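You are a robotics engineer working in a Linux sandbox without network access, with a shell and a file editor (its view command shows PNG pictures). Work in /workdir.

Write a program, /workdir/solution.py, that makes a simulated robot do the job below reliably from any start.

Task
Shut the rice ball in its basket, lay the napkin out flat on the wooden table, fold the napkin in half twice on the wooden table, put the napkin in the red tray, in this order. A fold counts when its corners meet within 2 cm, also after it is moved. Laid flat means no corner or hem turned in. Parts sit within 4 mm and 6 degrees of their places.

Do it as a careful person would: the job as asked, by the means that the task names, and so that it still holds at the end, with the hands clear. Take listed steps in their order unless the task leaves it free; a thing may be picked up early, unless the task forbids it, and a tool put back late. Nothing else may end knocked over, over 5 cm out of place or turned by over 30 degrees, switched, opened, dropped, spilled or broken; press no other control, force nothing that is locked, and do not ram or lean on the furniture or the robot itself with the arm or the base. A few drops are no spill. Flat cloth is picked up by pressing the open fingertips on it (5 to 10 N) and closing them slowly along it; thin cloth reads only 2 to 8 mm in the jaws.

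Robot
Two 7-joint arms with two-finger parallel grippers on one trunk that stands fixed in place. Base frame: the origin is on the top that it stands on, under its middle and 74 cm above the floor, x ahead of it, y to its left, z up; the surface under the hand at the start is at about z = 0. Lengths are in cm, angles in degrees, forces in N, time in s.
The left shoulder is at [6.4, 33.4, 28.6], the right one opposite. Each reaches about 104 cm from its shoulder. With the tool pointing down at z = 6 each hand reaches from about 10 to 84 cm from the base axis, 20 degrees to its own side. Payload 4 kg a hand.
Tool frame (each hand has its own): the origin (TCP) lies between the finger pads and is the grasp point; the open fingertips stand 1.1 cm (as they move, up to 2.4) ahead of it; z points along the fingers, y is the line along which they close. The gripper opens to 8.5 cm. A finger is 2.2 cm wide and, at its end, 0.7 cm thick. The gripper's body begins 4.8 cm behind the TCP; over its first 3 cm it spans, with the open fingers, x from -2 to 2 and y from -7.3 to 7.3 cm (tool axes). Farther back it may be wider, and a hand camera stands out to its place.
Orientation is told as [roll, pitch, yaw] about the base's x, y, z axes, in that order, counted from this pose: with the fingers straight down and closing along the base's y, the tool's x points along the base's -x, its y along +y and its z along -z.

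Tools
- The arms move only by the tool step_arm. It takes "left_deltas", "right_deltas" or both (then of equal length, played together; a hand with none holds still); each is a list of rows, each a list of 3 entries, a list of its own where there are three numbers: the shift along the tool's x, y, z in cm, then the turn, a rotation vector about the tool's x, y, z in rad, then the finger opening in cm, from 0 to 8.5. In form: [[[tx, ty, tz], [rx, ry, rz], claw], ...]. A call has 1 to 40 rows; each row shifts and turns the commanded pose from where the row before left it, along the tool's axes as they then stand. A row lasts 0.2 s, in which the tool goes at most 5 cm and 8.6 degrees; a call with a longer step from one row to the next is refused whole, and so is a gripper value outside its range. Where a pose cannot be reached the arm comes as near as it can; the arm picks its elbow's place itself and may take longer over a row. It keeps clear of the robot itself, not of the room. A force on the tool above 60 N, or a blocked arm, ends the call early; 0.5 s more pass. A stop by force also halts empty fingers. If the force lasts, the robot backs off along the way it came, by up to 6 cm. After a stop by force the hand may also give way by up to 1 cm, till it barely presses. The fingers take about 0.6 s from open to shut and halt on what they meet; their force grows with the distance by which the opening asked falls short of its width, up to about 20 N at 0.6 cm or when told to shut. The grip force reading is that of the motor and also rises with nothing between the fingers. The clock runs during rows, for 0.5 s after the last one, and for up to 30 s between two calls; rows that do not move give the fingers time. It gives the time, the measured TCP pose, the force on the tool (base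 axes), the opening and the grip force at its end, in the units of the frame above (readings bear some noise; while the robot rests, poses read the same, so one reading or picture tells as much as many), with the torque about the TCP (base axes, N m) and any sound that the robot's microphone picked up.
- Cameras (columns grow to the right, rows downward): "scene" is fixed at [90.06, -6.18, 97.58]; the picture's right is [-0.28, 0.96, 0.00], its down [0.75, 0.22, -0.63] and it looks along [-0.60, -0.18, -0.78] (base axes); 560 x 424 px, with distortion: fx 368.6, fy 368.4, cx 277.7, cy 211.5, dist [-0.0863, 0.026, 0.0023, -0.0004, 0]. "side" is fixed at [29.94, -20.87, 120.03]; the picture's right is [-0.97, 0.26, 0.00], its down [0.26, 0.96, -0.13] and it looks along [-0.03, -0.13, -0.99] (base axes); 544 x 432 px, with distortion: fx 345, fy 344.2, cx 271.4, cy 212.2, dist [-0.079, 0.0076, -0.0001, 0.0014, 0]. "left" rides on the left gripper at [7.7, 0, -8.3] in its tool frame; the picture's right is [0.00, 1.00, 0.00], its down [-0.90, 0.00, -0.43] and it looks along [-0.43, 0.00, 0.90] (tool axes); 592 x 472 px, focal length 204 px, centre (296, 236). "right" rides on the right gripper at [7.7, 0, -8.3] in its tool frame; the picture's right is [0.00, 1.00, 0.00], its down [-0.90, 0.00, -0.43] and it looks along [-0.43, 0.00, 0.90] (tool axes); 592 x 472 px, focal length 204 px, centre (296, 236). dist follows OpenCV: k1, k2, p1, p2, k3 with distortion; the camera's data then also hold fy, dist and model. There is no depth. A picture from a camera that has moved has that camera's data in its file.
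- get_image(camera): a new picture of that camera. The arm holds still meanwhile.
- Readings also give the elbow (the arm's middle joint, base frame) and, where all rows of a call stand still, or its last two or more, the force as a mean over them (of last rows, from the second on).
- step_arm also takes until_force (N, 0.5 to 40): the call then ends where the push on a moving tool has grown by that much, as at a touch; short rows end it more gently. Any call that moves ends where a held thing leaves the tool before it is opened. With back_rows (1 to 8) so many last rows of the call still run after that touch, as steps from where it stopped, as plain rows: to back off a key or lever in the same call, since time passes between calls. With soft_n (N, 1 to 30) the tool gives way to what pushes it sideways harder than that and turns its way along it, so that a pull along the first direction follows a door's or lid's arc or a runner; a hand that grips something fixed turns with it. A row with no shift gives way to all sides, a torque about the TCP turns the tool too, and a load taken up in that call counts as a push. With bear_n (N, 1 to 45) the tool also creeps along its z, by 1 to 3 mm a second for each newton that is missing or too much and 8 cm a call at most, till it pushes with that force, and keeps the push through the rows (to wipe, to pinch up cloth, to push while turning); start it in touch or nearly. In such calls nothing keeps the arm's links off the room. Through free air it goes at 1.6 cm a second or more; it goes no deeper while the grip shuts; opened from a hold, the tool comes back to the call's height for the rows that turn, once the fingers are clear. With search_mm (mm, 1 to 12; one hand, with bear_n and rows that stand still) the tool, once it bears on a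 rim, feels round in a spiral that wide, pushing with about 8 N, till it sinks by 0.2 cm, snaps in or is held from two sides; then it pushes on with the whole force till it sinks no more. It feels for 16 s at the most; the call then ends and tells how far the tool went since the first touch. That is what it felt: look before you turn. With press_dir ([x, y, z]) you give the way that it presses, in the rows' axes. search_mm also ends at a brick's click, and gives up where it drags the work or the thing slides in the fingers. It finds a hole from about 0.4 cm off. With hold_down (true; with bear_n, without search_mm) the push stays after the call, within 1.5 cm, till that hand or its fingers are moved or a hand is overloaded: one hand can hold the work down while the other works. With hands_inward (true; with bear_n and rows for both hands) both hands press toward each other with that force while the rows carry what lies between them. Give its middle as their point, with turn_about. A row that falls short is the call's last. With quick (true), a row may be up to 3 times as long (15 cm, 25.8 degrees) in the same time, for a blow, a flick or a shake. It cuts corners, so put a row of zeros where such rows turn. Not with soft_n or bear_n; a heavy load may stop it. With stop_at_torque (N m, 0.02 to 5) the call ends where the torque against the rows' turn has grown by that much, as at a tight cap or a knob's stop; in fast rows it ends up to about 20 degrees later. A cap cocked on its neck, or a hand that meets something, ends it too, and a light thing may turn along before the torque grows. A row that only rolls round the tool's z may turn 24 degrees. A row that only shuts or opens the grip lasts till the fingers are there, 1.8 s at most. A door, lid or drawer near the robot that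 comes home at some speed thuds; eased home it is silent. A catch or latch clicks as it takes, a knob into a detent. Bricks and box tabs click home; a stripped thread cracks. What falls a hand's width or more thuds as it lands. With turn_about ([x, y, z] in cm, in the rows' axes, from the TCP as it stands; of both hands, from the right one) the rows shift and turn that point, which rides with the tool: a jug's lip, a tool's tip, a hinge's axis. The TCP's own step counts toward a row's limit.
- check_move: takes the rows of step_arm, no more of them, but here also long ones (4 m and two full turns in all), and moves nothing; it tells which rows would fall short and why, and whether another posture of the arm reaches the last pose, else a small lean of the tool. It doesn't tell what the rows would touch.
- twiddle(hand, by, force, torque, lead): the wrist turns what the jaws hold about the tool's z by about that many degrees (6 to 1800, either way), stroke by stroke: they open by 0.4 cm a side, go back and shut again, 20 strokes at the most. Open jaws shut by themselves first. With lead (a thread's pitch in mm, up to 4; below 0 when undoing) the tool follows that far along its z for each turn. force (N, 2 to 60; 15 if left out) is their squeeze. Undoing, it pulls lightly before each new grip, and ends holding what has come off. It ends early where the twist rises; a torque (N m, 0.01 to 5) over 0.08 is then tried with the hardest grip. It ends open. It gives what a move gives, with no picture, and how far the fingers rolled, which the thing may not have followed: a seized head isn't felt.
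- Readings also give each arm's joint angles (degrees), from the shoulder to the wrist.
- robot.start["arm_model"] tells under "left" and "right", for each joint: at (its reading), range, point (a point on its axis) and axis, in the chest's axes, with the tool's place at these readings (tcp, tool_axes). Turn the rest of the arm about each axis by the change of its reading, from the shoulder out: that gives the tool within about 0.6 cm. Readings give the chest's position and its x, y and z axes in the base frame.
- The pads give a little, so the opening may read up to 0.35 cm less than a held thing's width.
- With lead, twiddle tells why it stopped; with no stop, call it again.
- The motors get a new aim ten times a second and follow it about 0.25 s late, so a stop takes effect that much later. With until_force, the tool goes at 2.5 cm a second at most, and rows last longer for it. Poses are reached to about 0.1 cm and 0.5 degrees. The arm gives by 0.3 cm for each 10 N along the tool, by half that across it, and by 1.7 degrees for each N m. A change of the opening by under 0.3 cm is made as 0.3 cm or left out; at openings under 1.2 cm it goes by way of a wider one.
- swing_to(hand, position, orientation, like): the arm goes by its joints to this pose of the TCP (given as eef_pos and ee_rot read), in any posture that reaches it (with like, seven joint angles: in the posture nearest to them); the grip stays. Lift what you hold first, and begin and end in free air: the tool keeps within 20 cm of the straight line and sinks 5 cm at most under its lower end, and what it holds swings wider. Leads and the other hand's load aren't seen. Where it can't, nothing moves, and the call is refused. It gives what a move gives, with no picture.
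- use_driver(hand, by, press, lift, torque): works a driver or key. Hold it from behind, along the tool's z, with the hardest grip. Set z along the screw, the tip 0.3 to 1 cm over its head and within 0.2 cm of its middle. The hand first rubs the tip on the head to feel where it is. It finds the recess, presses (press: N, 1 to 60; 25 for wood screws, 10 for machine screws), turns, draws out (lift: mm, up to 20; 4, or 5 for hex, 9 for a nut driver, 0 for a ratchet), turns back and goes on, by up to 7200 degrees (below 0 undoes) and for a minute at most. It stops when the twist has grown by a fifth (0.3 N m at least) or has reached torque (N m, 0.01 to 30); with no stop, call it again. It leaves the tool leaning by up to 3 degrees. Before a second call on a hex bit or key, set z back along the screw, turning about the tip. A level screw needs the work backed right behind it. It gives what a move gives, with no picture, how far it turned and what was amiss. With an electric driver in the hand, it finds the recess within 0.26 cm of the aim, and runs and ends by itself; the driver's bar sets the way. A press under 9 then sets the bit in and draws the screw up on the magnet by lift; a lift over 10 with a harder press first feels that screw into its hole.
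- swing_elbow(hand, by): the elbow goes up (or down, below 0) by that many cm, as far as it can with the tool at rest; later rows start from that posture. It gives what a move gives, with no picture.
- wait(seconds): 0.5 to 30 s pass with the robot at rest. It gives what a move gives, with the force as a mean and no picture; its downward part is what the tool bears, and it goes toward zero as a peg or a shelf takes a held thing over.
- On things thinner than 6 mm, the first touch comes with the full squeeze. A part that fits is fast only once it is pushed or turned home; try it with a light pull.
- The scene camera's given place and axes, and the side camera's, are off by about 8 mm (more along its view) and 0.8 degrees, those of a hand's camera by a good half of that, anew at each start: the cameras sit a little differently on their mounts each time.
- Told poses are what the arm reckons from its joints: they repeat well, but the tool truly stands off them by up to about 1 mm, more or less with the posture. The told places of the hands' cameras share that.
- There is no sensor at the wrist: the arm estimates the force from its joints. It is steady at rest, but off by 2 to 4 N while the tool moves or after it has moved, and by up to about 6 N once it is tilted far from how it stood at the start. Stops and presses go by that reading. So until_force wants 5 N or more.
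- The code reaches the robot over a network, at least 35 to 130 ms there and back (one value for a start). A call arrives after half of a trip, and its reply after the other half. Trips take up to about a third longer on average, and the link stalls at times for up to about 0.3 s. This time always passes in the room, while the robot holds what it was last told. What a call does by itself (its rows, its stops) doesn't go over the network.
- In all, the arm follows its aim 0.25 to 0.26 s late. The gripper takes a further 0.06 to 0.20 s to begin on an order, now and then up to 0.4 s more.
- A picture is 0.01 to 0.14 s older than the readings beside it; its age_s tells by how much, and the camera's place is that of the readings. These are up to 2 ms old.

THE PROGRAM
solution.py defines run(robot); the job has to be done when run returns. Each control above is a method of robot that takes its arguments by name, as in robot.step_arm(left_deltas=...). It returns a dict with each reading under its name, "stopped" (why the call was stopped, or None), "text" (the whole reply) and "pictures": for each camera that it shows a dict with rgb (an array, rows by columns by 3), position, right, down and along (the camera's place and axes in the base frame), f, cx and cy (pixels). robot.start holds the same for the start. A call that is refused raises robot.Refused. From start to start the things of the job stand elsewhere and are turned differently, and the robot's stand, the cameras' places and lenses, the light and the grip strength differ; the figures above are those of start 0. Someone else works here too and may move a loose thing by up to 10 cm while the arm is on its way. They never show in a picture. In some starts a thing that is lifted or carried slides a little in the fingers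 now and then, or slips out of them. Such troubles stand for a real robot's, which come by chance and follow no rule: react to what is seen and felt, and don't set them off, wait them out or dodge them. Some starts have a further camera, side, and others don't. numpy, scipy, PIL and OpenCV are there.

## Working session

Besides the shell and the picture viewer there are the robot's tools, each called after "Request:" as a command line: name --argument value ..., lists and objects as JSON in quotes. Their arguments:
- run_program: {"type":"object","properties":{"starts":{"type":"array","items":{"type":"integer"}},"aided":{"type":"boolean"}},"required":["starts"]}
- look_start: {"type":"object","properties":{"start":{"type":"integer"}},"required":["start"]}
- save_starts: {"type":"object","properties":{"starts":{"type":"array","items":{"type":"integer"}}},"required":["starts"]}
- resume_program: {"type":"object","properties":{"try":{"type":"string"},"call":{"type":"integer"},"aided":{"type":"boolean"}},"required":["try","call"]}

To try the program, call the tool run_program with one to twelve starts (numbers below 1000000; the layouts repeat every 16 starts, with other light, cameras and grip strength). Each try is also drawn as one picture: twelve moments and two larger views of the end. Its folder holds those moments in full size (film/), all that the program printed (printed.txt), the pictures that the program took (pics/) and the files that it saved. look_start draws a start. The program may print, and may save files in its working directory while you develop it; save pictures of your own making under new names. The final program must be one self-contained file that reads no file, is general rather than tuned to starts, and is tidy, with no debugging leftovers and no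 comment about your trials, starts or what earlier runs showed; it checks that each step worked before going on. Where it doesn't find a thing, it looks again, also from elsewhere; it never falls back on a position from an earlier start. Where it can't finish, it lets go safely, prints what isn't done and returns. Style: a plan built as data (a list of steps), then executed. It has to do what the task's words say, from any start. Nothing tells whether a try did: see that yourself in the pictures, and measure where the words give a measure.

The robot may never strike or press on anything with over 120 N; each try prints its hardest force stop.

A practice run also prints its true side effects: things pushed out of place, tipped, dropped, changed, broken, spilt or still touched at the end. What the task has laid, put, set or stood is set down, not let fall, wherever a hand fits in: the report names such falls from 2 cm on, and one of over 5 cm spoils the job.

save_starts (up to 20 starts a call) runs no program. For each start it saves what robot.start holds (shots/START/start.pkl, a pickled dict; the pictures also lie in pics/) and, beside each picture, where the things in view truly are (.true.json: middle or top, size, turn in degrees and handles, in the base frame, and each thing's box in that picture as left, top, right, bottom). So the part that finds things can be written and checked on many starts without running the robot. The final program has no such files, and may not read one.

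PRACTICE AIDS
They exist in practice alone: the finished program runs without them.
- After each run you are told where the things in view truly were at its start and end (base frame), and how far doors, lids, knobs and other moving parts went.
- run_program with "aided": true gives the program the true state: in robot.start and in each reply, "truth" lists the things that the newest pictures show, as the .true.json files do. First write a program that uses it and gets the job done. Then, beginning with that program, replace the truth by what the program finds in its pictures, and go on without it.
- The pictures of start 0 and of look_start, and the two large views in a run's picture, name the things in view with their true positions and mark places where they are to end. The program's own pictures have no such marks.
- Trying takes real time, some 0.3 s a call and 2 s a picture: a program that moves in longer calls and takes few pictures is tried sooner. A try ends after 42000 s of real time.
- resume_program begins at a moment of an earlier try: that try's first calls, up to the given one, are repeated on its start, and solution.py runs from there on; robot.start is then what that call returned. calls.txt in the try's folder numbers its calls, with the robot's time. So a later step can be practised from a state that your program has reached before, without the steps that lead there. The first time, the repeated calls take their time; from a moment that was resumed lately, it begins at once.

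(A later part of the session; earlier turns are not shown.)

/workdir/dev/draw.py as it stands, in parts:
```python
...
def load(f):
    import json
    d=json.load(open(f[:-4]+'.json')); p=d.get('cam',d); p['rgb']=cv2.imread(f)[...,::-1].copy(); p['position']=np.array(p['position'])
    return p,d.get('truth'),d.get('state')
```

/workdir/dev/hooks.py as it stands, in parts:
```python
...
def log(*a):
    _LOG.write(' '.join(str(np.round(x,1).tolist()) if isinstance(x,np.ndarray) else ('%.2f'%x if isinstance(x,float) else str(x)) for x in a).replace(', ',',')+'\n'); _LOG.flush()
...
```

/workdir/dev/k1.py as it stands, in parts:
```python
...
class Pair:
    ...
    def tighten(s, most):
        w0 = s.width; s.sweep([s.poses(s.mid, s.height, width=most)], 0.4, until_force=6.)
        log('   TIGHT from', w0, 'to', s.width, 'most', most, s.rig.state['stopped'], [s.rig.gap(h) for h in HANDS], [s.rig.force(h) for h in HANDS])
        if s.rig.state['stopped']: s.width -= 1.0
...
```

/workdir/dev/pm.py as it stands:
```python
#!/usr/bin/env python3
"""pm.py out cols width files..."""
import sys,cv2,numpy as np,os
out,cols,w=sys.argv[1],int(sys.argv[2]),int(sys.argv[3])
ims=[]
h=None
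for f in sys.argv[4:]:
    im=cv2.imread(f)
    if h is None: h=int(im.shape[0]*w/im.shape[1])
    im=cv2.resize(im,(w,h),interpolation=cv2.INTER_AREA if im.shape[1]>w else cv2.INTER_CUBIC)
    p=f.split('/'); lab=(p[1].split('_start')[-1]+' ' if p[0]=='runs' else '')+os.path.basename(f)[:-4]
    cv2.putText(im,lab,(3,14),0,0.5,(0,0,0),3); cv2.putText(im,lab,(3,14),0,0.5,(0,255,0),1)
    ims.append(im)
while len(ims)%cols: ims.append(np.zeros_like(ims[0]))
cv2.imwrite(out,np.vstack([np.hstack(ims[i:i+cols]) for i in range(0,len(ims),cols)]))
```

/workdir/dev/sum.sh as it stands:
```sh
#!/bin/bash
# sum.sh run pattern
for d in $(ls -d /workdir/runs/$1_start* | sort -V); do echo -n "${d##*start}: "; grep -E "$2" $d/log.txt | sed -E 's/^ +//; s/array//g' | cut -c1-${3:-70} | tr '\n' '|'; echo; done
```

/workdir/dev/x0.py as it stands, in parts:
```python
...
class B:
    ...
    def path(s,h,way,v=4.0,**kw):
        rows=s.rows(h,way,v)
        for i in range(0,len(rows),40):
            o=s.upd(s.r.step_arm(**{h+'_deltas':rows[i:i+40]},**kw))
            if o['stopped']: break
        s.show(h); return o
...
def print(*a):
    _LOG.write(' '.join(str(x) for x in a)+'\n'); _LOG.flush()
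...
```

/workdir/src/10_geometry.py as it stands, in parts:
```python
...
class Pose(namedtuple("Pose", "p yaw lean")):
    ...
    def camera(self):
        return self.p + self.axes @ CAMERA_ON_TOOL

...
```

View /workdir/v/b.png

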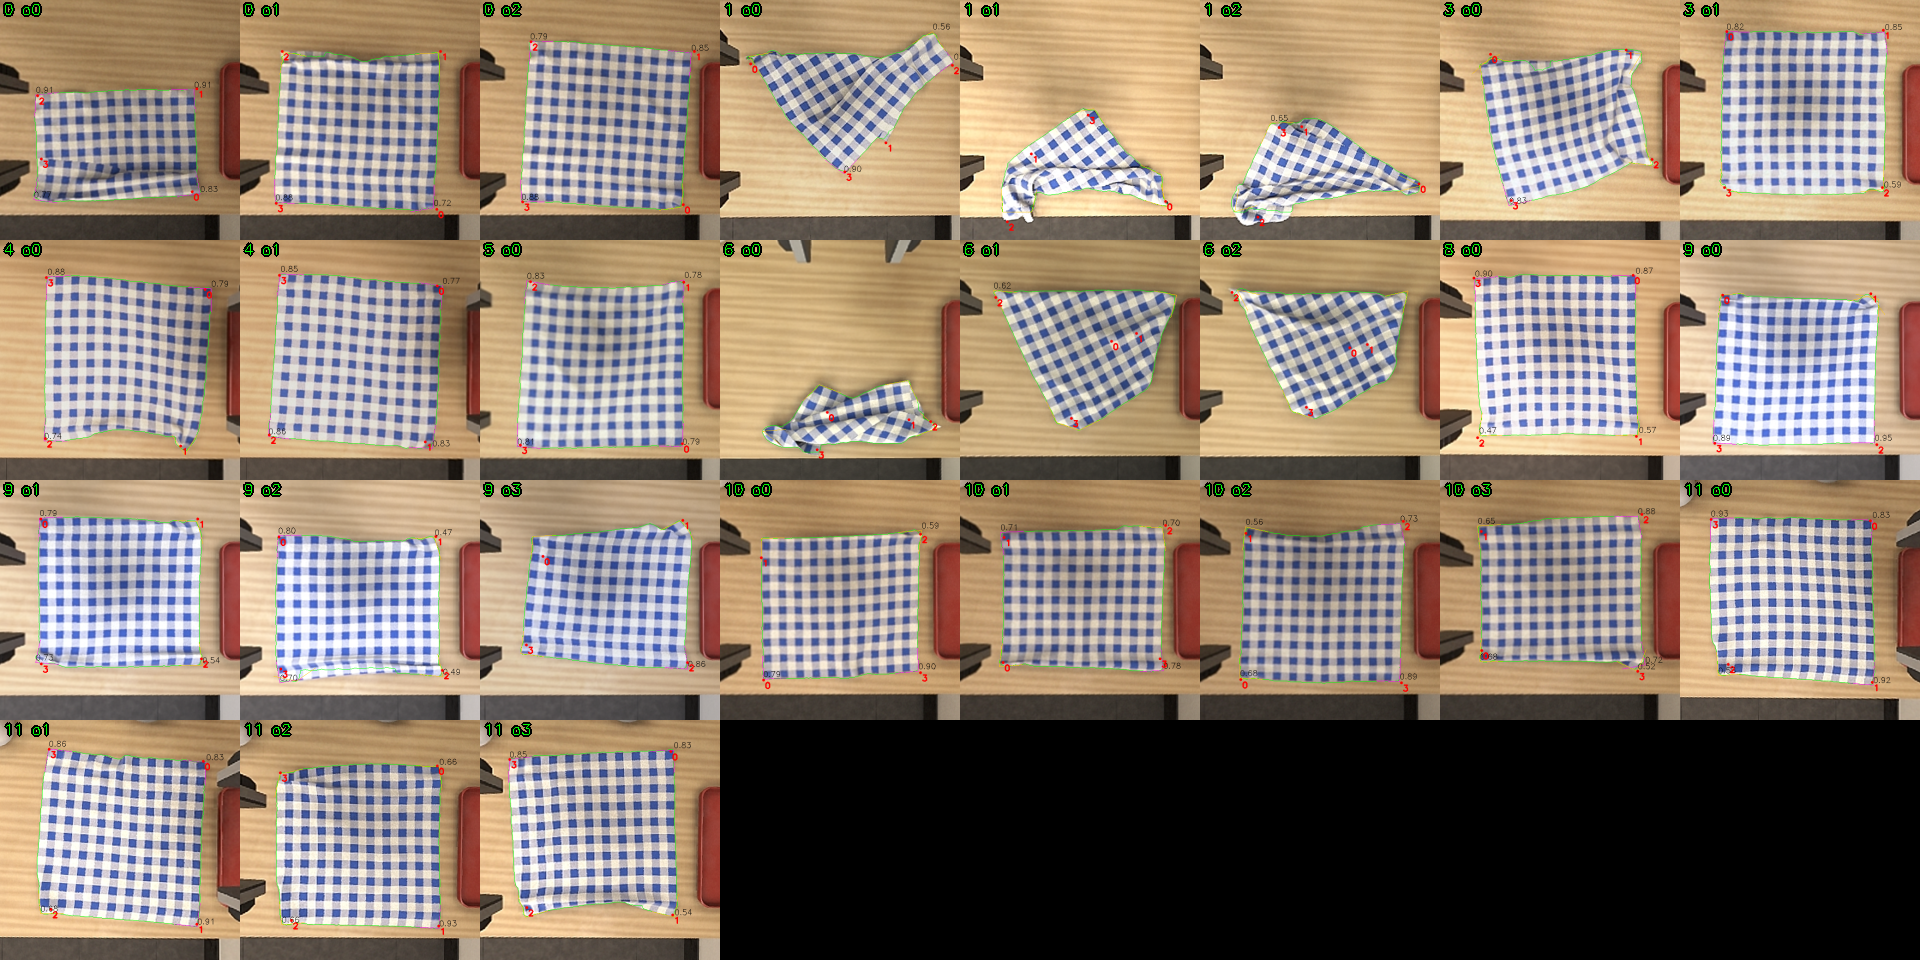

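```bash
cd /workdir
python3 dev/pm.py v/b.png 8 240 $(for t in f1 f2; do for s in 0 3 4 5 8 10 11 11; do ls runs/008_start$s/$t.png; done; done); grep -v NAP runs/008_start4/log.txt | sed -n '/MISS fold1/,$p' | cut -c1-200 | head -42
```

```text
   MISS fold1 [0.9,1.9] top 1.70
#72 t=158.0 step_ L [34.7,-0.2,6.6] [0,-8,-94] g4.99/0 F[0,1,1] el[13,5,59] j7=-80 R [33.7,-15.5,6.5] [0,-8,86] g4.99/0 F[0,0,-2] el[23,-26,66] j7=-104 
#73 t=166.6 step_ L [34.6,-0.2,3.4] [-6,-6,-46] g4.99/0 F[0,1,-1] el[32,22,60] j7=152 R [33.7,-15.4,3.4] [0,-8,86] g4.99/0 F[-2,-1,-1] el[27,-25,64] j7=-102 
#74 t=168.6 step_ L [34.6,-0.1,2.9] [0,-8,-94] g4.99/0 F[0,-1,1] el[39,28,54] j7=173 R [33.7,-15.4,2.9] [0,-8,86] g4.99/0 F[-1,0,-1] el[27,-25,64] j7=-102 
#75 t=170.2 step_ L [34.6,-0.4,2.3] [0,-8,-94] g4.99/0 F[0,1,4] el[39,27,54] j7=172 R [33.7,-15.3,2.4] [0,-8,86] g5.03/1 F[-2,-2,8] el[28,-25,64] j7=-102 
#76 t=178.0 step_ L [34.7,-0.4,2.7] [0,-9,-94] g0.86/6 F[1,-1,7] el[39,27,54] j7=172 R [33.8,-15.3,2.7] [-1,-8,86] g0.82/5 F[0,-1,7] el[28,-25,64] j7=-102 
   PINCH [0.86,0.82] bias [0.9,-0.8]
#77 pic right
#78 t=179.5 step_ L [31.8,-1.9,10.3] [0,-8,-93] g0.27/24 F[1,0,0] el[38,29,56] j7=172 R [31.2,-16.9,10.5] [0,-8,87] g0.00/16 F[-1,-4,0] el[18,-28,69] j7=-104 !! stopped in row 4 (right hand): the held
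#79 t=180.5 swing L [31.9,-2.0,10.3] [0,-8,-93] g0.27/23 F[0,1,0] el[36,29,57] j7=175 !! left hand out of reach,approached as far as the arm can: row 1
#80 t=181.6 wait 
#81 pic scene
   HELD [0.27,0.0]
#82 t=184.6 step_ L [44.0,-2.4,11.3] [0,-8,-93] g0.27/23 F[0,-1,0] el[48,29,27] j7=176 R [44.1,-17.5,10.9] [0,-8,87] g0.00/15 F[-1,-2,-1] el[25,-28,66] j7=-99 !! left hand out of reach,approached as f
#83 pic right
#84 t=185.9 step_ L [44.0,-2.4,11.4] [0,-8,-93] g1.48/0 F[0,-1,0] el[48,30,27] j7=176 R [44.0,-17.5,10.9] [0,-8,87] g1.48/0 F[-1,-2,-1] el[25,-28,66] j7=-99 
#85 t=187.2 step_ L [44.1,-2.3,11.4] [0,-8,-92] g2.50/0 F[-1,-1,1] el[48,29,26] j7=175 R [44.5,-17.5,11.4] [0,-8,87] g2.50/0 F[0,-2,-1] el[25,-28,66] j7=-99 !! left hand out of reach,approached as far
#86 t=193.2 swing L [38.0,24.0,24.0] [0,0,40] g2.50/0 F[0,0,-1] el[12,32,70] j7=124 
#87 t=194.0 step_ L [38.0,24.1,24.0] [0,0,40] g2.50/0 F[-1,-1,-1] el[12,32,70] j7=124 
#88 t=195.8 step_ R [36.0,-8.5,20.8] [0,8,90] g2.50/0 F[0,-2,-2] el[16,-22,68] j7=-134 
#89 pic right
   SEE f2 area 0.18 [(0.83,(0,0)),(0.46,(0,1)),(0.35,(1,0))]
   MISS fold2 [16.1,16.6,1.7,0.8,16.2,16.8] top 5.80
#90 t=204.1 swing L [35.8,20.2,14.0] [0,0,180] g2.50/0 F[2,-3,0] el[17,29,69] j7=-22 
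#91 t=205.5 step_ L [35.8,20.2,7.0] [0,0,-180] g4.02/0 F[1,-1,1] el[23,26,66] j7=-24 
#92 t=206.9 step_ L [35.8,20.2,3.4] [0,0,-180] g4.02/0 F[2,0,-1] el[27,25,64] j7=-23 
#93 t=208.3 step_ L [35.8,20.2,3.4] [0,0,-180] g0.39/21 F[2,0,0] el[27,25,64] j7=-23 
#94 t=213.5 step_ L [36.0,1.7,3.4] [0,0,-180] g0.39/21 F[1,-1,0] el[35,23,57] j7=-86 !! left hand out of reach,approached as far as the arm can: row 8 (row 8: the arm would meet the other arm; short b
#95 t=215.5 step_ L [36.0,1.7,3.4] [0,0,-180] g4.02/0 F[0,-1,0] el[35,23,57] j7=-86 
#96 t=216.3 step_ L [35.9,1.7,3.8] [0,0,-180] g4.02/0 F[-1,-2,0] el[35,24,58] j7=-86 !! left hand out of reach,approached as far as the arm can: row 1 (row 1: the arm would meet the other arm; short b
   TRAY [36.0,13.9,1.0] 90.00
#97 t=217.1 step_ L [35.9,1.7,3.8] [0,0,-180] g4.02/0 F[-1,-2,0] el[35,24,58] j7=-86 !! left hand out of reach,approached as far as the arm can: row 1 (row 1: the arm would meet the other arm; short b
#98 t=221.4 swing L [38.0,24.0,20.0] [0,0,-180] g4.02/0 F[2,0,-2] el[14,31,70] j7=-15 
#99 t=222.2 step_ L [38.0,24.0,20.0] [0,0,-180] g4.02/0 F[2,-1,-2] el[14,31,70] j7=-15 
#100 t=225.0 step_ L [45.8,0.1,6.6] [0,-8,-122] g4.99/0 F[0,1,1] el[29,15,59] j7=-80 R [39.5,-10.0,6.6] [0,-8,59] g4.99/0 F[-1,-1,0] el[24,-21,65] j7=-138 
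#101 t=233.6 step_ L [45.7,0.0,3.6] [-7,-5,-66] g5.11/2 F[-2,-2,2] el[45,33,45] j7=167 R [39.6,-10.0,3.4] [0,-8,58] g4.99/0 F[-2,-2,0] el[27,-20,63] j7=-135 
#102 t=235.3 step_ L [45.8,-0.0,3.4] [-5,-7,-85] g5.07/2 F[0,-2,6] el[48,35,28] j7=175 R [39.6,-9.9,3.2] [0,-8,58] g4.99/0 F[-2,-2,0] el[27,-20,63] j7=-135 !! left hand out of reach,approached as far 
#103 t=236.9 step_ L [45.8,-0.0,3.1] [-5,-7,-85] g5.07/2 F[0,-2,6] el[48,35,28] j7=175 
#104 t=240.3 step_ L [45.8,-0.2,2.9] [-4,-7,-86] g0.55/24 F[-1,0,13] el[48,35,28] j7=175 
#105 t=241.9 step_ R [39.7,-9.9,2.5] [0,-8,58] g5.03/1 F[-2,-2,6] el[27,-20,62] j7=-135 
#106 t=244.3 step_ R [39.8,-9.7,2.9] [0,-9,58] g0.43/14 F[0,0,8] el[27,-20,63] j7=-134 
   PINCH [0.55,0.43] bias [5.0,0.0]
```

View /workdir/v/b.png

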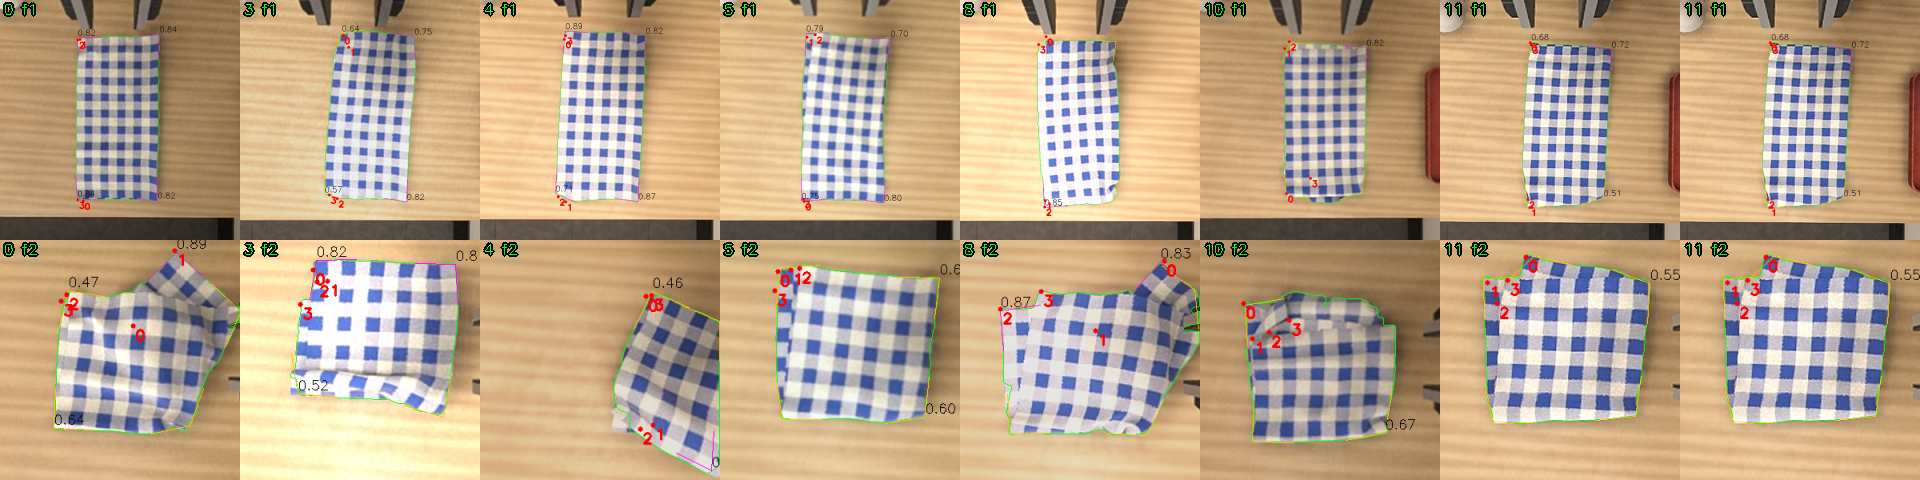

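```bash
cd /workdir && python3 - <<'E'
import re,glob,cv2,numpy as np,pickle
st=pickle.load(open('shots/0/start.pkl','rb')); print(st['arm_model']['left']['range'])
rows=[]
for s in (0,3,4,5,8,10,11):
    L=open('runs/008_start%d/log.txt'%s).read().split('\n'); i=[k for k,l in enumerate(L) if 'MISS fold1' in l][0]
    pics=[re.match(r'#(\d+) pic (\w+)',l).groups() for l in L[i:] if ' pic ' in l]
    print(s,[ (l.strip()[:40]) for l in L[i:] if 'PINCH' in l or 'HELD' in l], [l.split('!!')[1][:60] for l in L[i:] if '!! stopped' in l])
    ims=[]
    for k in (0,2,4):
        if k>=len(pics): ims.append(np.zeros((200,260,3),np.uint8)); continue
        im=cv2.imread('runs/008_start%d/p%03d_%s.png'%(s,int(pics[k][0]),pics[k][1]))
        im=cv2.resize(im[190:340,200:395],(260,200),interpolation=cv2.INTER_CUBIC); cv2.putText(im,'%d #%s'%(s,pics[k][0]),(3,14),0,.5,(0,255,0),1); ims.append(im)
    rows.append(np.vstack(ims))
cv2.imwrite('v/b.png',np.hstack(rows))
E
```

```text
[[-175.0, 175.0], [-126.0, 126.0], [-175.0, 175.0], [2.0, 145.0], [-175.0, 175.0], [-117.0, 117.0], [-175.0, 175.0]]
0 ['PINCH [0.92,1.16] bias [1.0,3.5]', 'HELD [0.24,1.12]', 'PINCH [0.4,0.0] bias [1.2,3.3]'] []
3 ['PINCH [0.61,0.32] bias [0.0,1.0]', 'HELD [0.24,0.32]', 'PINCH [0.61,0.19] bias [0.3,0.9]', 'HELD [0.16,0.19]'] []
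4 ['PINCH [0.86,0.82] bias [0.9,-0.8]', 'HELD [0.27,0.0]', 'PINCH [0.55,0.43] bias [5.0,0.0]', 'HELD [0.51,0.35]'] [' stopped in row 4 (right hand): the held thing left the tool', ' stopped in row 4 (left hand): the held thing left the tool;']
5 ['PINCH [0.29,0.24] bias [0.7,0.2]', 'HELD [0.29,0.24]', 'PINCH [0.32,0.64] bias [-0.4,0.1]', 'HELD [0.24,0.64]'] []
8 ['PINCH [0.23,0.99] bias [1.1,2.7]', 'HELD [0.23,0.99]', 'PINCH [0.69,0.21] bias [0.0,0.5]', 'HELD [0.32,0.21]'] []
10 ['PINCH [0.84,0.48] bias [-1.3,2.6]', 'HELD [0.84,0.28]', 'PINCH [0.32,0.64] bias [0.8,3.7]', 'HELD [0.32,0.64]'] []
11 ['PINCH [0.58,0.47] bias [0.1,0.2]', 'HELD [0.25,0.29]', 'PINCH [0.65,0.61] bias [0.8,0.0]', 'HELD [0.29,0.61]'] []
```

View /workdir/v/b.png

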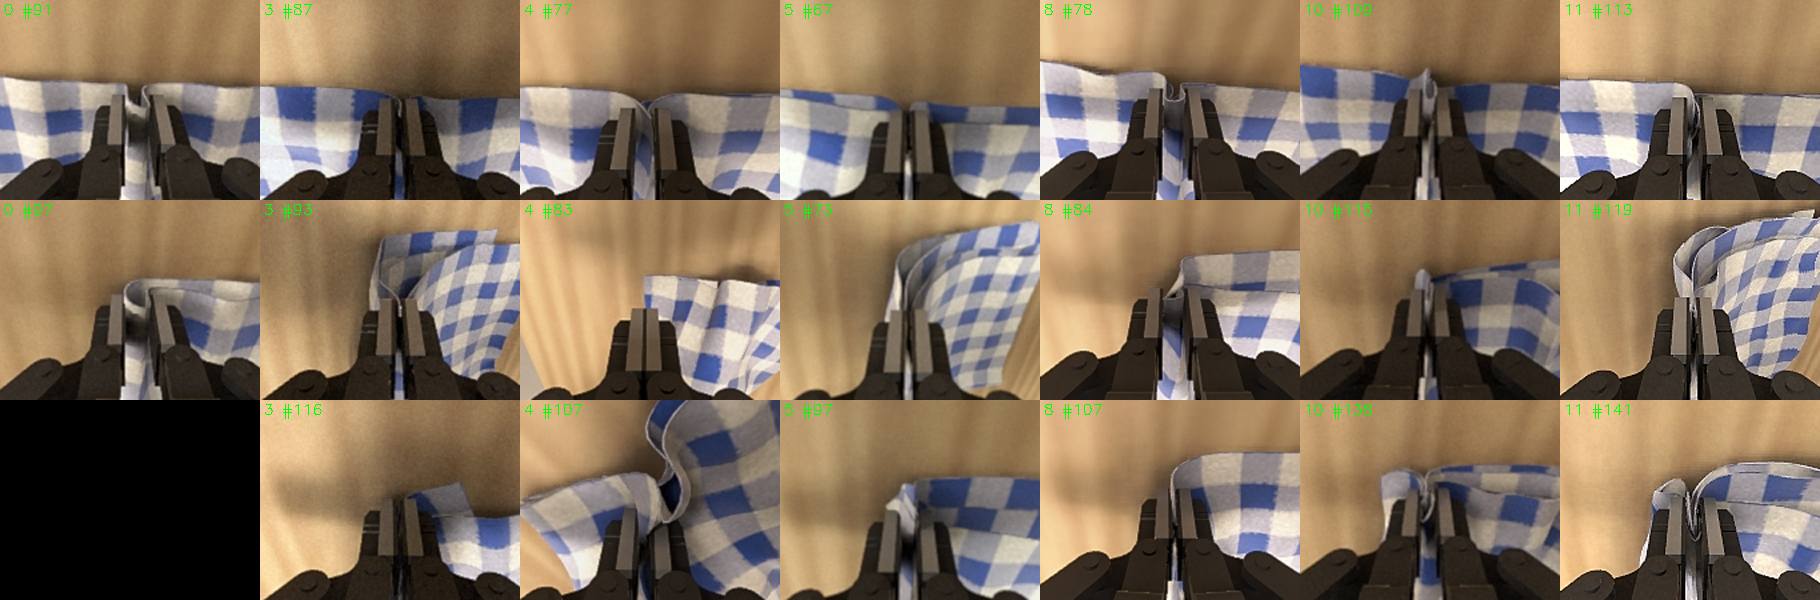

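```bash
cd /workdir && for s in 5 0; do sed -n '/MISS fold1/,/MISS fold2/p' runs/008_start$s/log.txt | sed 's/step_ //; s/left hand out of reach,approached as far as the arm can/LOOR/; s/right hand out of reach,approached as far as the arm can/ROOR/' | cut -c1-250; done
```

```text
   MISS fold1 [1.9,0.5] top 1.60
#62 t=151.4 L [34.4,0.2,6.6] [0,-8,-93] g4.99/0 F[1,-1,2] el[22,16,64] j7=-114 R [33.6,-14.8,6.5] [0,-8,87] g4.99/0 F[1,-1,0] el[20,-18,65] j7=-72 
#63 t=160.0 L [34.4,0.2,3.5] [-7,-4,-39] g4.99/0 F[1,-2,1] el[42,30,51] j7=114 R [33.6,-14.7,3.4] [0,-8,86] g4.99/0 F[2,0,0] el[24,-18,64] j7=-62 
#64 t=162.2 L [34.4,0.1,2.9] [0,-8,-94] g4.99/0 F[0,0,1] el[44,31,47] j7=164 R [33.6,-14.7,2.8] [0,-8,87] g4.99/0 F[1,0,0] el[24,-18,64] j7=-60 
#65 t=163.8 L [34.4,0.1,2.3] [0,-8,-94] g4.99/1 F[0,-1,5] el[44,31,46] j7=164 R [33.6,-14.6,2.3] [0,-8,86] g4.99/1 F[1,-1,8] el[25,-18,63] j7=-58 
#66 t=166.8 L [34.5,-0.1,2.6] [0,-8,-94] g0.29/39 F[-1,-2,8] el[44,31,47] j7=164 R [33.6,-14.6,2.6] [0,-8,86] g0.24/38 F[1,1,9] el[24,-18,63] j7=-59 
   PINCH [0.29,0.24] bias [0.7,0.2]
   NAP pinched [[49.3,-17.6,0.1],[18.5,-14.1,0.1],[17.9,-11.9,0.2],[48.6,-17.8,0.2]] 0.43 top 2.30
#67 pic right
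#68 t=169.3 L [21.9,-7.6,19.8] [0,-8,-90] g0.29/39 F[2,0,0] el[35,24,58] j7=154 R [22.0,-22.3,19.9] [0,-8,90] g0.24/39 F[2,-1,0] el[3,-43,69] j7=-124 
#69 t=171.1 swing L [21.9,-7.7,19.8] [0,-8,-90] g0.29/39 F[1,-1,-1] el[25,24,65] j7=175 !! LOOR: row 1
   NAP hung [[21.4,-23.0,0.9],[20.7,-21.6,1.0],[20.5,-20.8,1.2],[21.7,-23.2,1.6]] 0.07 top 18.90
#70 t=172.2 wait 
#71 pic scene
   HELD [0.29,0.24]
#72 t=175.6 L [39.1,-7.2,8.3] [-19,-8,-88] g0.29/39 F[1,-2,1] el[45,22,19] j7=175 R [39.7,-22.1,8.1] [20,-8,89] g0.24/39 F[0,0,0] el[30,-16,59] j7=-63 !! LOOR: row 10 (row 10: joint 6,7 at its end (1 is at the shoulder); short by 0.6 cm and 1.0 degre
   NAP laid [[24.9,-22.7,0.1],[24.6,-21.1,0.4],[24.5,-20.1,0.3],[27.3,-23.2,0.1]] 0.22 top 7.40
#73 pic right
#74 t=176.7 L [39.1,-7.2,8.3] [-19,-8,-88] g1.47/0 F[1,-1,1] el[46,22,19] j7=175 R [39.7,-22.1,8.1] [20,-8,89] g1.44/0 F[0,0,0] el[30,-16,58] j7=-63 
   NAP opened [[24.9,-22.8,0.1],[24.7,-21.2,0.3],[24.5,-20.1,0.3],[27.3,-23.2,0.1]] 0.27 top 2.00
#75 t=177.7 L [39.5,-7.2,8.9] [-19,-8,-88] g2.48/0 F[1,-2,-1] el[46,22,19] j7=176 R [41.2,-22.0,9.7] [20,-8,89] g2.56/0 F[0,-1,1] el[30,-16,59] j7=-65 !! LOOR: row 2 (row 2: joint 6,7 at its end (1 is at the shoulder); short by 1.5 cm and 0.0 degrees
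#76 t=178.5 L [39.5,-7.2,9.9] [-19,-8,-88] g2.48/0 F[0,-1,-1] el[46,22,20] j7=175 
#77 t=184.9 swing L [38.0,24.0,24.0] [0,0,40] g2.48/0 F[0,-3,-1] el[12,32,70] j7=124 
#78 t=185.8 L [38.0,23.9,23.9] [0,0,40] g2.48/0 F[0,-2,0] el[12,32,70] j7=124 
#79 t=190.2 swing R [36.0,-8.6,20.7] [0,8,90] g2.56/0 F[1,-1,0] el[17,-23,68] j7=-136 
#80 t=191.0 R [36.0,-8.5,20.8] [0,8,90] g2.56/0 F[2,-1,0] el[17,-23,68] j7=-136 
#81 pic right
   NAP f2 [[24.9,-22.8,0.1],[24.7,-21.2,0.3],[24.5,-20.1,0.3],[27.3,-23.2,0.1]] 0.27 top 2.00
   SEE f2 area 0.29 [(0.65,(0,1)),(0.6,(1,1)),(0.22,(1,1)),(0.17,(0,0))]
   MISS fold2 [1.6,2.7,1.1,2.4,3.3,4.2] top 2.00
   MISS fold1 [0.8,1.2] top 1.60
#86 t=201.3 L [34.3,-1.1,6.6] [0,-8,-90] g5.00/0 F[0,1,3] el[20,14,63] j7=-113 R [34.6,-16.1,6.5] [0,-8,90] g5.00/0 F[-1,0,3] el[23,-24,66] j7=-85 
#87 t=209.9 L [34.5,-1.0,3.5] [-6,-5,-42] g5.00/0 F[-1,-1,1] el[41,28,52] j7=118 R [34.6,-16.0,3.4] [0,-8,90] g5.00/0 F[1,0,3] el[26,-24,64] j7=-80 
#88 t=211.9 L [34.4,-1.1,2.9] [0,-8,-90] g5.00/0 F[0,0,1] el[43,30,48] j7=162 R [34.5,-16.0,3.0] [0,-8,90] g5.00/0 F[0,0,4] el[27,-24,64] j7=-80 
#89 t=213.5 L [34.5,-1.2,2.3] [0,-8,-90] g5.04/0 F[-1,2,9] el[43,29,48] j7=161 R [34.6,-15.9,2.4] [0,-8,90] g5.00/0 F[-1,0,3] el[28,-24,63] j7=-79 
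#90 t=216.1 L [34.4,-1.3,2.7] [0,-8,-90] g0.92/20 F[-3,1,10] el[43,30,48] j7=162 R [34.6,-15.9,2.7] [0,-8,90] g1.16/20 F[-2,1,9] el[27,-24,64] j7=-80 
   PINCH [0.92,1.16] bias [1.0,3.5]
   NAP pinched [[50.2,-16.4,1.1],[19.1,-16.5,0.1],[19.2,-16.5,0.8],[49.6,-17.5,0.6]] 0.42 top 2.80
#91 pic right
#92 t=218.6 L [22.0,-7.7,19.6] [0,-8,-91] g0.24/7 F[0,-1,0] el[34,24,58] j7=157 R [21.9,-22.3,19.8] [0,-8,89] g1.12/20 F[1,1,2] el[0,-39,70] j7=-112 
#93 t=220.2 swing L [22.0,-7.7,19.6] [0,-8,-91] g0.24/8 F[0,-1,1] el[26,24,65] j7=174 !! LOOR: row 1
   NAP hung [[30.6,-12.5,1.2],[20.2,-13.4,0.1],[20.4,-22.3,1.4],[22.2,-22.9,2.3]] 0.11 top 18.70
#94 t=221.2 wait 
#95 pic scene
   HELD [0.24,1.12]
#96 t=224.7 L [43.1,-7.9,3.3] [0,-8,-92] g0.24/8 F[-1,0,7] el[47,28,38] j7=176 R [42.9,-22.5,3.0] [0,-8,89] g1.12/20 F[0,1,4] el[30,-25,62] j7=-65 
   NAP laid [[31.8,-13.4,0.4],[22.4,-8.3,0.1],[27.8,-21.5,1.2],[28.6,-22.3,0.1]] 0.28 top 3.30
#97 pic right
#98 t=227.8 L [43.1,-7.9,3.4] [0,-8,-92] g1.52/0 F[-1,0,2] el[47,27,38] j7=176 R [42.9,-22.5,3.0] [0,-8,89] g1.36/0 F[0,0,4] el[30,-25,62] j7=-65 
   NAP opened [[31.7,-13.4,0.4],[22.3,-8.2,0.1],[27.8,-21.7,1.1],[28.6,-22.4,0.1]] 0.28 top 3.30
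#99 t=228.8 L [44.4,-7.7,4.3] [0,-8,-92] g2.52/0 F[-2,0,1] el[48,27,28] j7=176 R [44.4,-22.4,4.5] [0,-8,89] g2.48/0 F[-2,0,0] el[29,-25,63] j7=-68 !! LOOR: row 2 (row 2: joint 7 at its end (1 is at the shoulder); short by 0.4 cm and 0.0 degrees)
#100 t=230.2 L [44.2,-7.8,10.1] [0,-8,-91] g2.52/0 F[0,-1,0] el[48,26,31] j7=175 
#101 t=235.7 swing L [38.0,24.0,24.0] [0,0,40] g2.52/0 F[0,0,0] el[12,32,70] j7=124 
#102 t=236.5 L [38.0,24.0,24.0] [0,0,40] g2.52/0 F[0,0,1] el[12,32,70] j7=124 
#103 t=238.7 R [36.0,-8.5,20.6] [0,8,90] g2.48/0 F[0,-1,1] el[13,-18,67] j7=-124 
#104 pic right
   NAP f2 [[31.7,-13.4,0.4],[22.3,-8.2,0.1],[27.8,-21.7,1.1],[28.6,-22.4,0.1]] 0.30 top 3.30
   SEE f2 area 0.30 [(0.89,(1,0)),(0.64,(1,0)),(0.47,(0,0)),(np.float64(0.31),(1,0))]
   MISS fold2 [10.7,9.2,14.6,9.5,15.5,1.5] top 3.30
```

```bash
cd /workdir && python3 - <<'E'
import re,json,numpy as np
for s in (0,3,4,5,8,10,11):
    L=open('runs/008_start%d/log.txt'%s).read().split('\n'); i=[k for k,l in enumerate(L) if l.startswith('FLAT ')][0]
    j=[k for k,l in enumerate(L) if 'MISS fold1' in l][0]
    prev=[l for l in L[:i] if 'NAP' in l][-1]
    out=[]
    for l in [prev]+L[i:j]:
        if 'NAP' in l:
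            tag=l.split()[1]; oc=np.array(json.loads(l.split()[2]))
            if l is prev: o=np.argsort(oc[:,0]); rear=sorted(o[:2],key=lambda i:oc[i,1]); frt=sorted(o[2:],key=lambda i:oc[i,1]); continue
            if tag in('hung','laid','f1'): out.append('%s r%s f%s'%(tag,(oc[rear[0]]-oc[rear[1]]).round(1).tolist(),(oc[frt[0]]-oc[frt[1]]).round(1).tolist()))
        elif 'PINCH' in l or 'HELD' in l: out.append(l.strip().split(' bias')[0])
    print(s,' '.join(out).replace(', ',','))
E
dev/sum.sh 008 'PINCH|TIGHT' 62 | sed -E 's/ bias[^|]*//g; s/PINCH //g; s/TIGHT from/T/g; s/ most [0-9.]+//g' | cut -c1-330
```

```text
0 PINCH [0.2,0.2] hung r[0.1,-1.0,0.1] f[0.5,-0.1,0.1] HELD [0.2,0.2] laid r[0.1,-0.6,0.6] f[-0.3,-1.2,-0.2] f1 r[0.1,-0.5,0.6] f[-0.2,-1.2,-0.2]
3 PINCH [0.19,0.19] hung r[-1.3,-2.8,1.3] f[-1.0,0.0,-0.3] HELD [0.19,0.19] laid r[-2.7,-1.1,0.0] f[-0.9,-1.7,-0.1] f1 r[-2.6,-1.2,0.0] f[-0.8,-1.7,-0.1]
4 PINCH [0.2,0.59] hung r[-1.1,-0.5,1.2] f[-0.3,-3.1,-1.8] HELD [0.2,0.2] laid r[-0.7,0.3,0.1] f[-1.1,-1.6,0.0] f1 r[-0.8,0.3,0.1] f[-1.1,-1.6,0.0]
5 PINCH [0.83,0.19] hung r[-0.7,-0.7,2.0] f[-0.8,-2.0,0.0] HELD [0.8,0.19] laid r[-0.5,1.8,0.1] f[-0.5,-0.2,0.1] f1 r[-0.5,1.8,0.0] f[-0.5,-0.2,0.1]
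8 PINCH [0.21,0.21] hung r[2.1,-2.1,-0.9] f[1.9,0.7,0.7] HELD [0.21,0.21] laid r[1.7,-1.5,0.9] f[1.4,0.0,0.0] f1 r[1.7,-1.6,0.8] f[1.4,-0.1,0.0]
10 PINCH [0.24,0.8] hung r[1.6,-0.8,-0.3] f[-0.2,-4.2,0.9] HELD [0.24,0.76] laid r[1.5,-1.0,0.0] f[3.7,-5.3,0.0] f1 r[1.5,-1.0,0.0] f[3.3,-5.2,0.0]
11 PINCH [0.5,0.4] hung r[0.4,-2.4,0.2] f[-1.0,-0.1,0.6] HELD [0.22,0.36] laid r[0.5,0.2,0.6] f[-1.6,-0.5,0.0] f1 r[0.5,0.2,0.6] f[-1.7,-0.4,0.0]
0: [0.24]|[0.24]|T 28.79 to 32.36 stopped in row 8 (right hand|[0.52,0.24]|[1.16,0.36]|[0.2,0.2]|[0.92,1.16]|[0.4,0.0]|
1: [0.2]|[0.48]|T 23.50 to 24.44 stopped in row 5 (left hand)|[0.2]|T 26.30 to 32.47 None [0.24,0.2] [([ 1.1,-|[0.27]|[0.27]|T 23.92 to 28.94 stopped in row 10 (right han|[0.32]|[0.27]|T 26.11 to 33.66 stopped in row 13 (right han|
2: [0.51]|
3: [0.8]|[0.24]|T 27.05 to 31.21 stopped in row 9 (right hand|[0.19]|T 25.92 to 29.53 stopped in row 9 (right h|[0.16,0.16]|T 29.31 to 31.95 None [0.16,0.16] [([-0.4,-0.|[0.19,0.19]|[0.61,0.32]|[0.61,0.19]|
4: [0.2]|[0.2]|T 31.42 to 37.84 None [0.2,0.2] [([ 2.3,-3. ,|[0.2]|T 26.10 to 28.52 stopped in row 7 (right h|[0.2,0.97]|[0.2,0.59]|[0.86,0.82]|[0.55,0.43]|
5: [0.19]|[0.24]|T 28.53 to 37.92 None [0.19,0.19] [([ 0.1,-5.|[0.19]|T 26.07 to 30.69 stopped in row 10 (left h|[0.83,0.19]|[0.29,0.24]|[0.32,0.64]|
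6: [0.56]|[0.73]|T 27.19 to 30.99 stopped in row 9 (right hand|[0.38]|[0.66]|T 21.29 to 25.45 stopped in row 8 (right hand|[1.05]|T 25.87 to 32.56 None [0.24,0.24] [([-0.5,|[1.05,0.28]|T 33.10 to 31.87 None [0.73,0.24] [([-0.4, 0.|
7: [0.35]|
8: [0.21]|[0.21]|T 34.93 to 37.96 None [0.21,0.21] [([ 0.6,-0.|[0.21]|T 26.04 to 32.50 None [0.16,0.21] [([ 1.1,|[0.21,0.21]|[0.23,0.99]|[0.69,0.21]|
9: [0.21]|[0.25]|T 35.27 to 38.05 None [0.25,0.21] [([ 1.3,-5.|[0.21]|T 26.11 to 31.69 stopped in row 11 (left h|[0.21,0.4]|[0.47,0.32]|T 31.08 to 31.74 None [0.29,0.25] [([ 2. ,-6.|[0.36,0.32]|T 30.27 to 31.91 None [0.21,0.21] [([ 1.1,-4.|
10: [0.24]|[0.2]|T 24.65 to 29.63 stopped in row 10 (right han|[0.24]|T 26.11 to 32.34 None [0.2,0.24] [([ 0.5,-|[0.2,1.0]|[0.2,0.2]|T 31.55 to 31.83 None [0.2,0.2] [([ 0.3,-1.6,|[0.2,1.08]|T 31.21 to 31.89 None [1.08,0.2] [([ 0.5,-2.9|[0.24,0.8]|[0.84,0.48]|[0.32,0.64]|
11: [0.5]|[0.4]|T 25.87 to 34.45 stopped in row 15 (right han|[0.36]|T 25.95 to 30.96 stopped in row 10 (left h|[1.12,0.22]|[1.12,0.25]|[0.61,0.5]|T 31.26 to 31.96 None [0.22,0.25] [([-1.2,-0.|[0.5,0.4]|[0.58,0.47]|[0.65,0.61]|
```

```bash
cd /workdir
python3 - <<'E'
import cv2,numpy as np,os
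rows=[]
for t in ('u0a','u0b0','u0b1','u0b2','u0c'):
    r=[]
    for s in (0,1,3,4,5,6,8,9,10,11):
        f='runs/008_start%d/%s.png'%(s,t); im=cv2.imread(f) if os.path.exists(f) else np.zeros((440,440,3),np.uint8)
        if t!='u0c': im=im[50:390,50:390] if t=='u0a' else im[50:390,0:340]
        im=cv2.resize(im,(190,190),interpolation=cv2.INTER_AREA); cv2.putText(im,'%d %s'%(s,t),(2,12),0,.45,(0,120,0),2); r.append(im)
    rows.append(np.hstack(r))
cv2.imwrite('v/b.png',np.vstack(rows))
E
dev/sum.sh 008 'NAP hang' 100 | cut -c1-110
```

```text
0: NAP hang [[30.8,11.5,14.2],[37.9,1.6,6.4],[32.1,7.4,21.8],[29.7,8.1,37.1]] 0.12 top 45.50|NAP hang [[35.1,7
1: NAP hang [[27.8,5.9,22.1],[35.3,10.7,7.3],[35.1,10.6,13.6],[38.4,6.5,41.5]] 0.12 top 45.70|NAP hang [[25.1,
2: NAP hang [[30.2,4.8,26.8],[39.9,7.2,11.3],[37.8,6.1,13.7],[27.8,6.3,33.0]] 0.11 top 46.80|NAP hang [[30.4,8
3: NAP hang [[31.1,5.3,28.1],[27.8,16.6,9.8],[32.6,13.6,12.1],[35.9,4.3,34.9]] 0.14 top 45.50|NAP hang [[29.0,
4: NAP hang [[37.1,6.5,25.0],[37.1,11.6,6.8],[29.3,4.7,12.0],[31.3,6.1,35.5]] 0.11 top 46.90|
5: NAP hang [[31.4,8.2,23.4],[38.1,3.6,6.7],[23.8,7.0,14.1],[28.2,9.6,39.2]] 0.13 top 45.90|
6: NAP hang [[30.4,10.2,28.1],[34.3,0.6,7.6],[34.8,8.5,9.6],[31.6,8.7,32.3]] 0.11 top 46.40|NAP hang [[28.1,2.
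7: NAP hang [[37.3,10.0,38.1],[34.9,8.2,27.0],[31.7,3.3,16.1],[29.4,6.0,33.3]] 0.10 top 48.40|
8: NAP hang [[29.0,4.1,21.4],[38.1,8.2,6.3],[32.3,9.5,14.1],[31.0,6.1,36.9]] 0.13 top 45.90|NAP hang [[26.4,8.
9: NAP hang [[24.7,6.8,12.7],[34.8,14.3,4.5],[39.8,0.8,22.1],[24.9,6.3,40.7]] 0.12 top 45.00|
10: NAP hang [[31.5,7.9,29.2],[39.5,5.7,9.7],[31.7,8.5,11.1],[27.9,7.8,33.2]] 0.12 top 46.50|
11: NAP hang [[25.4,10.2,29.4],[26.7,9.5,11.7],[35.5,10.0,13.9],[36.8,4.3,34.8]] 0.10 top 46.90|
```

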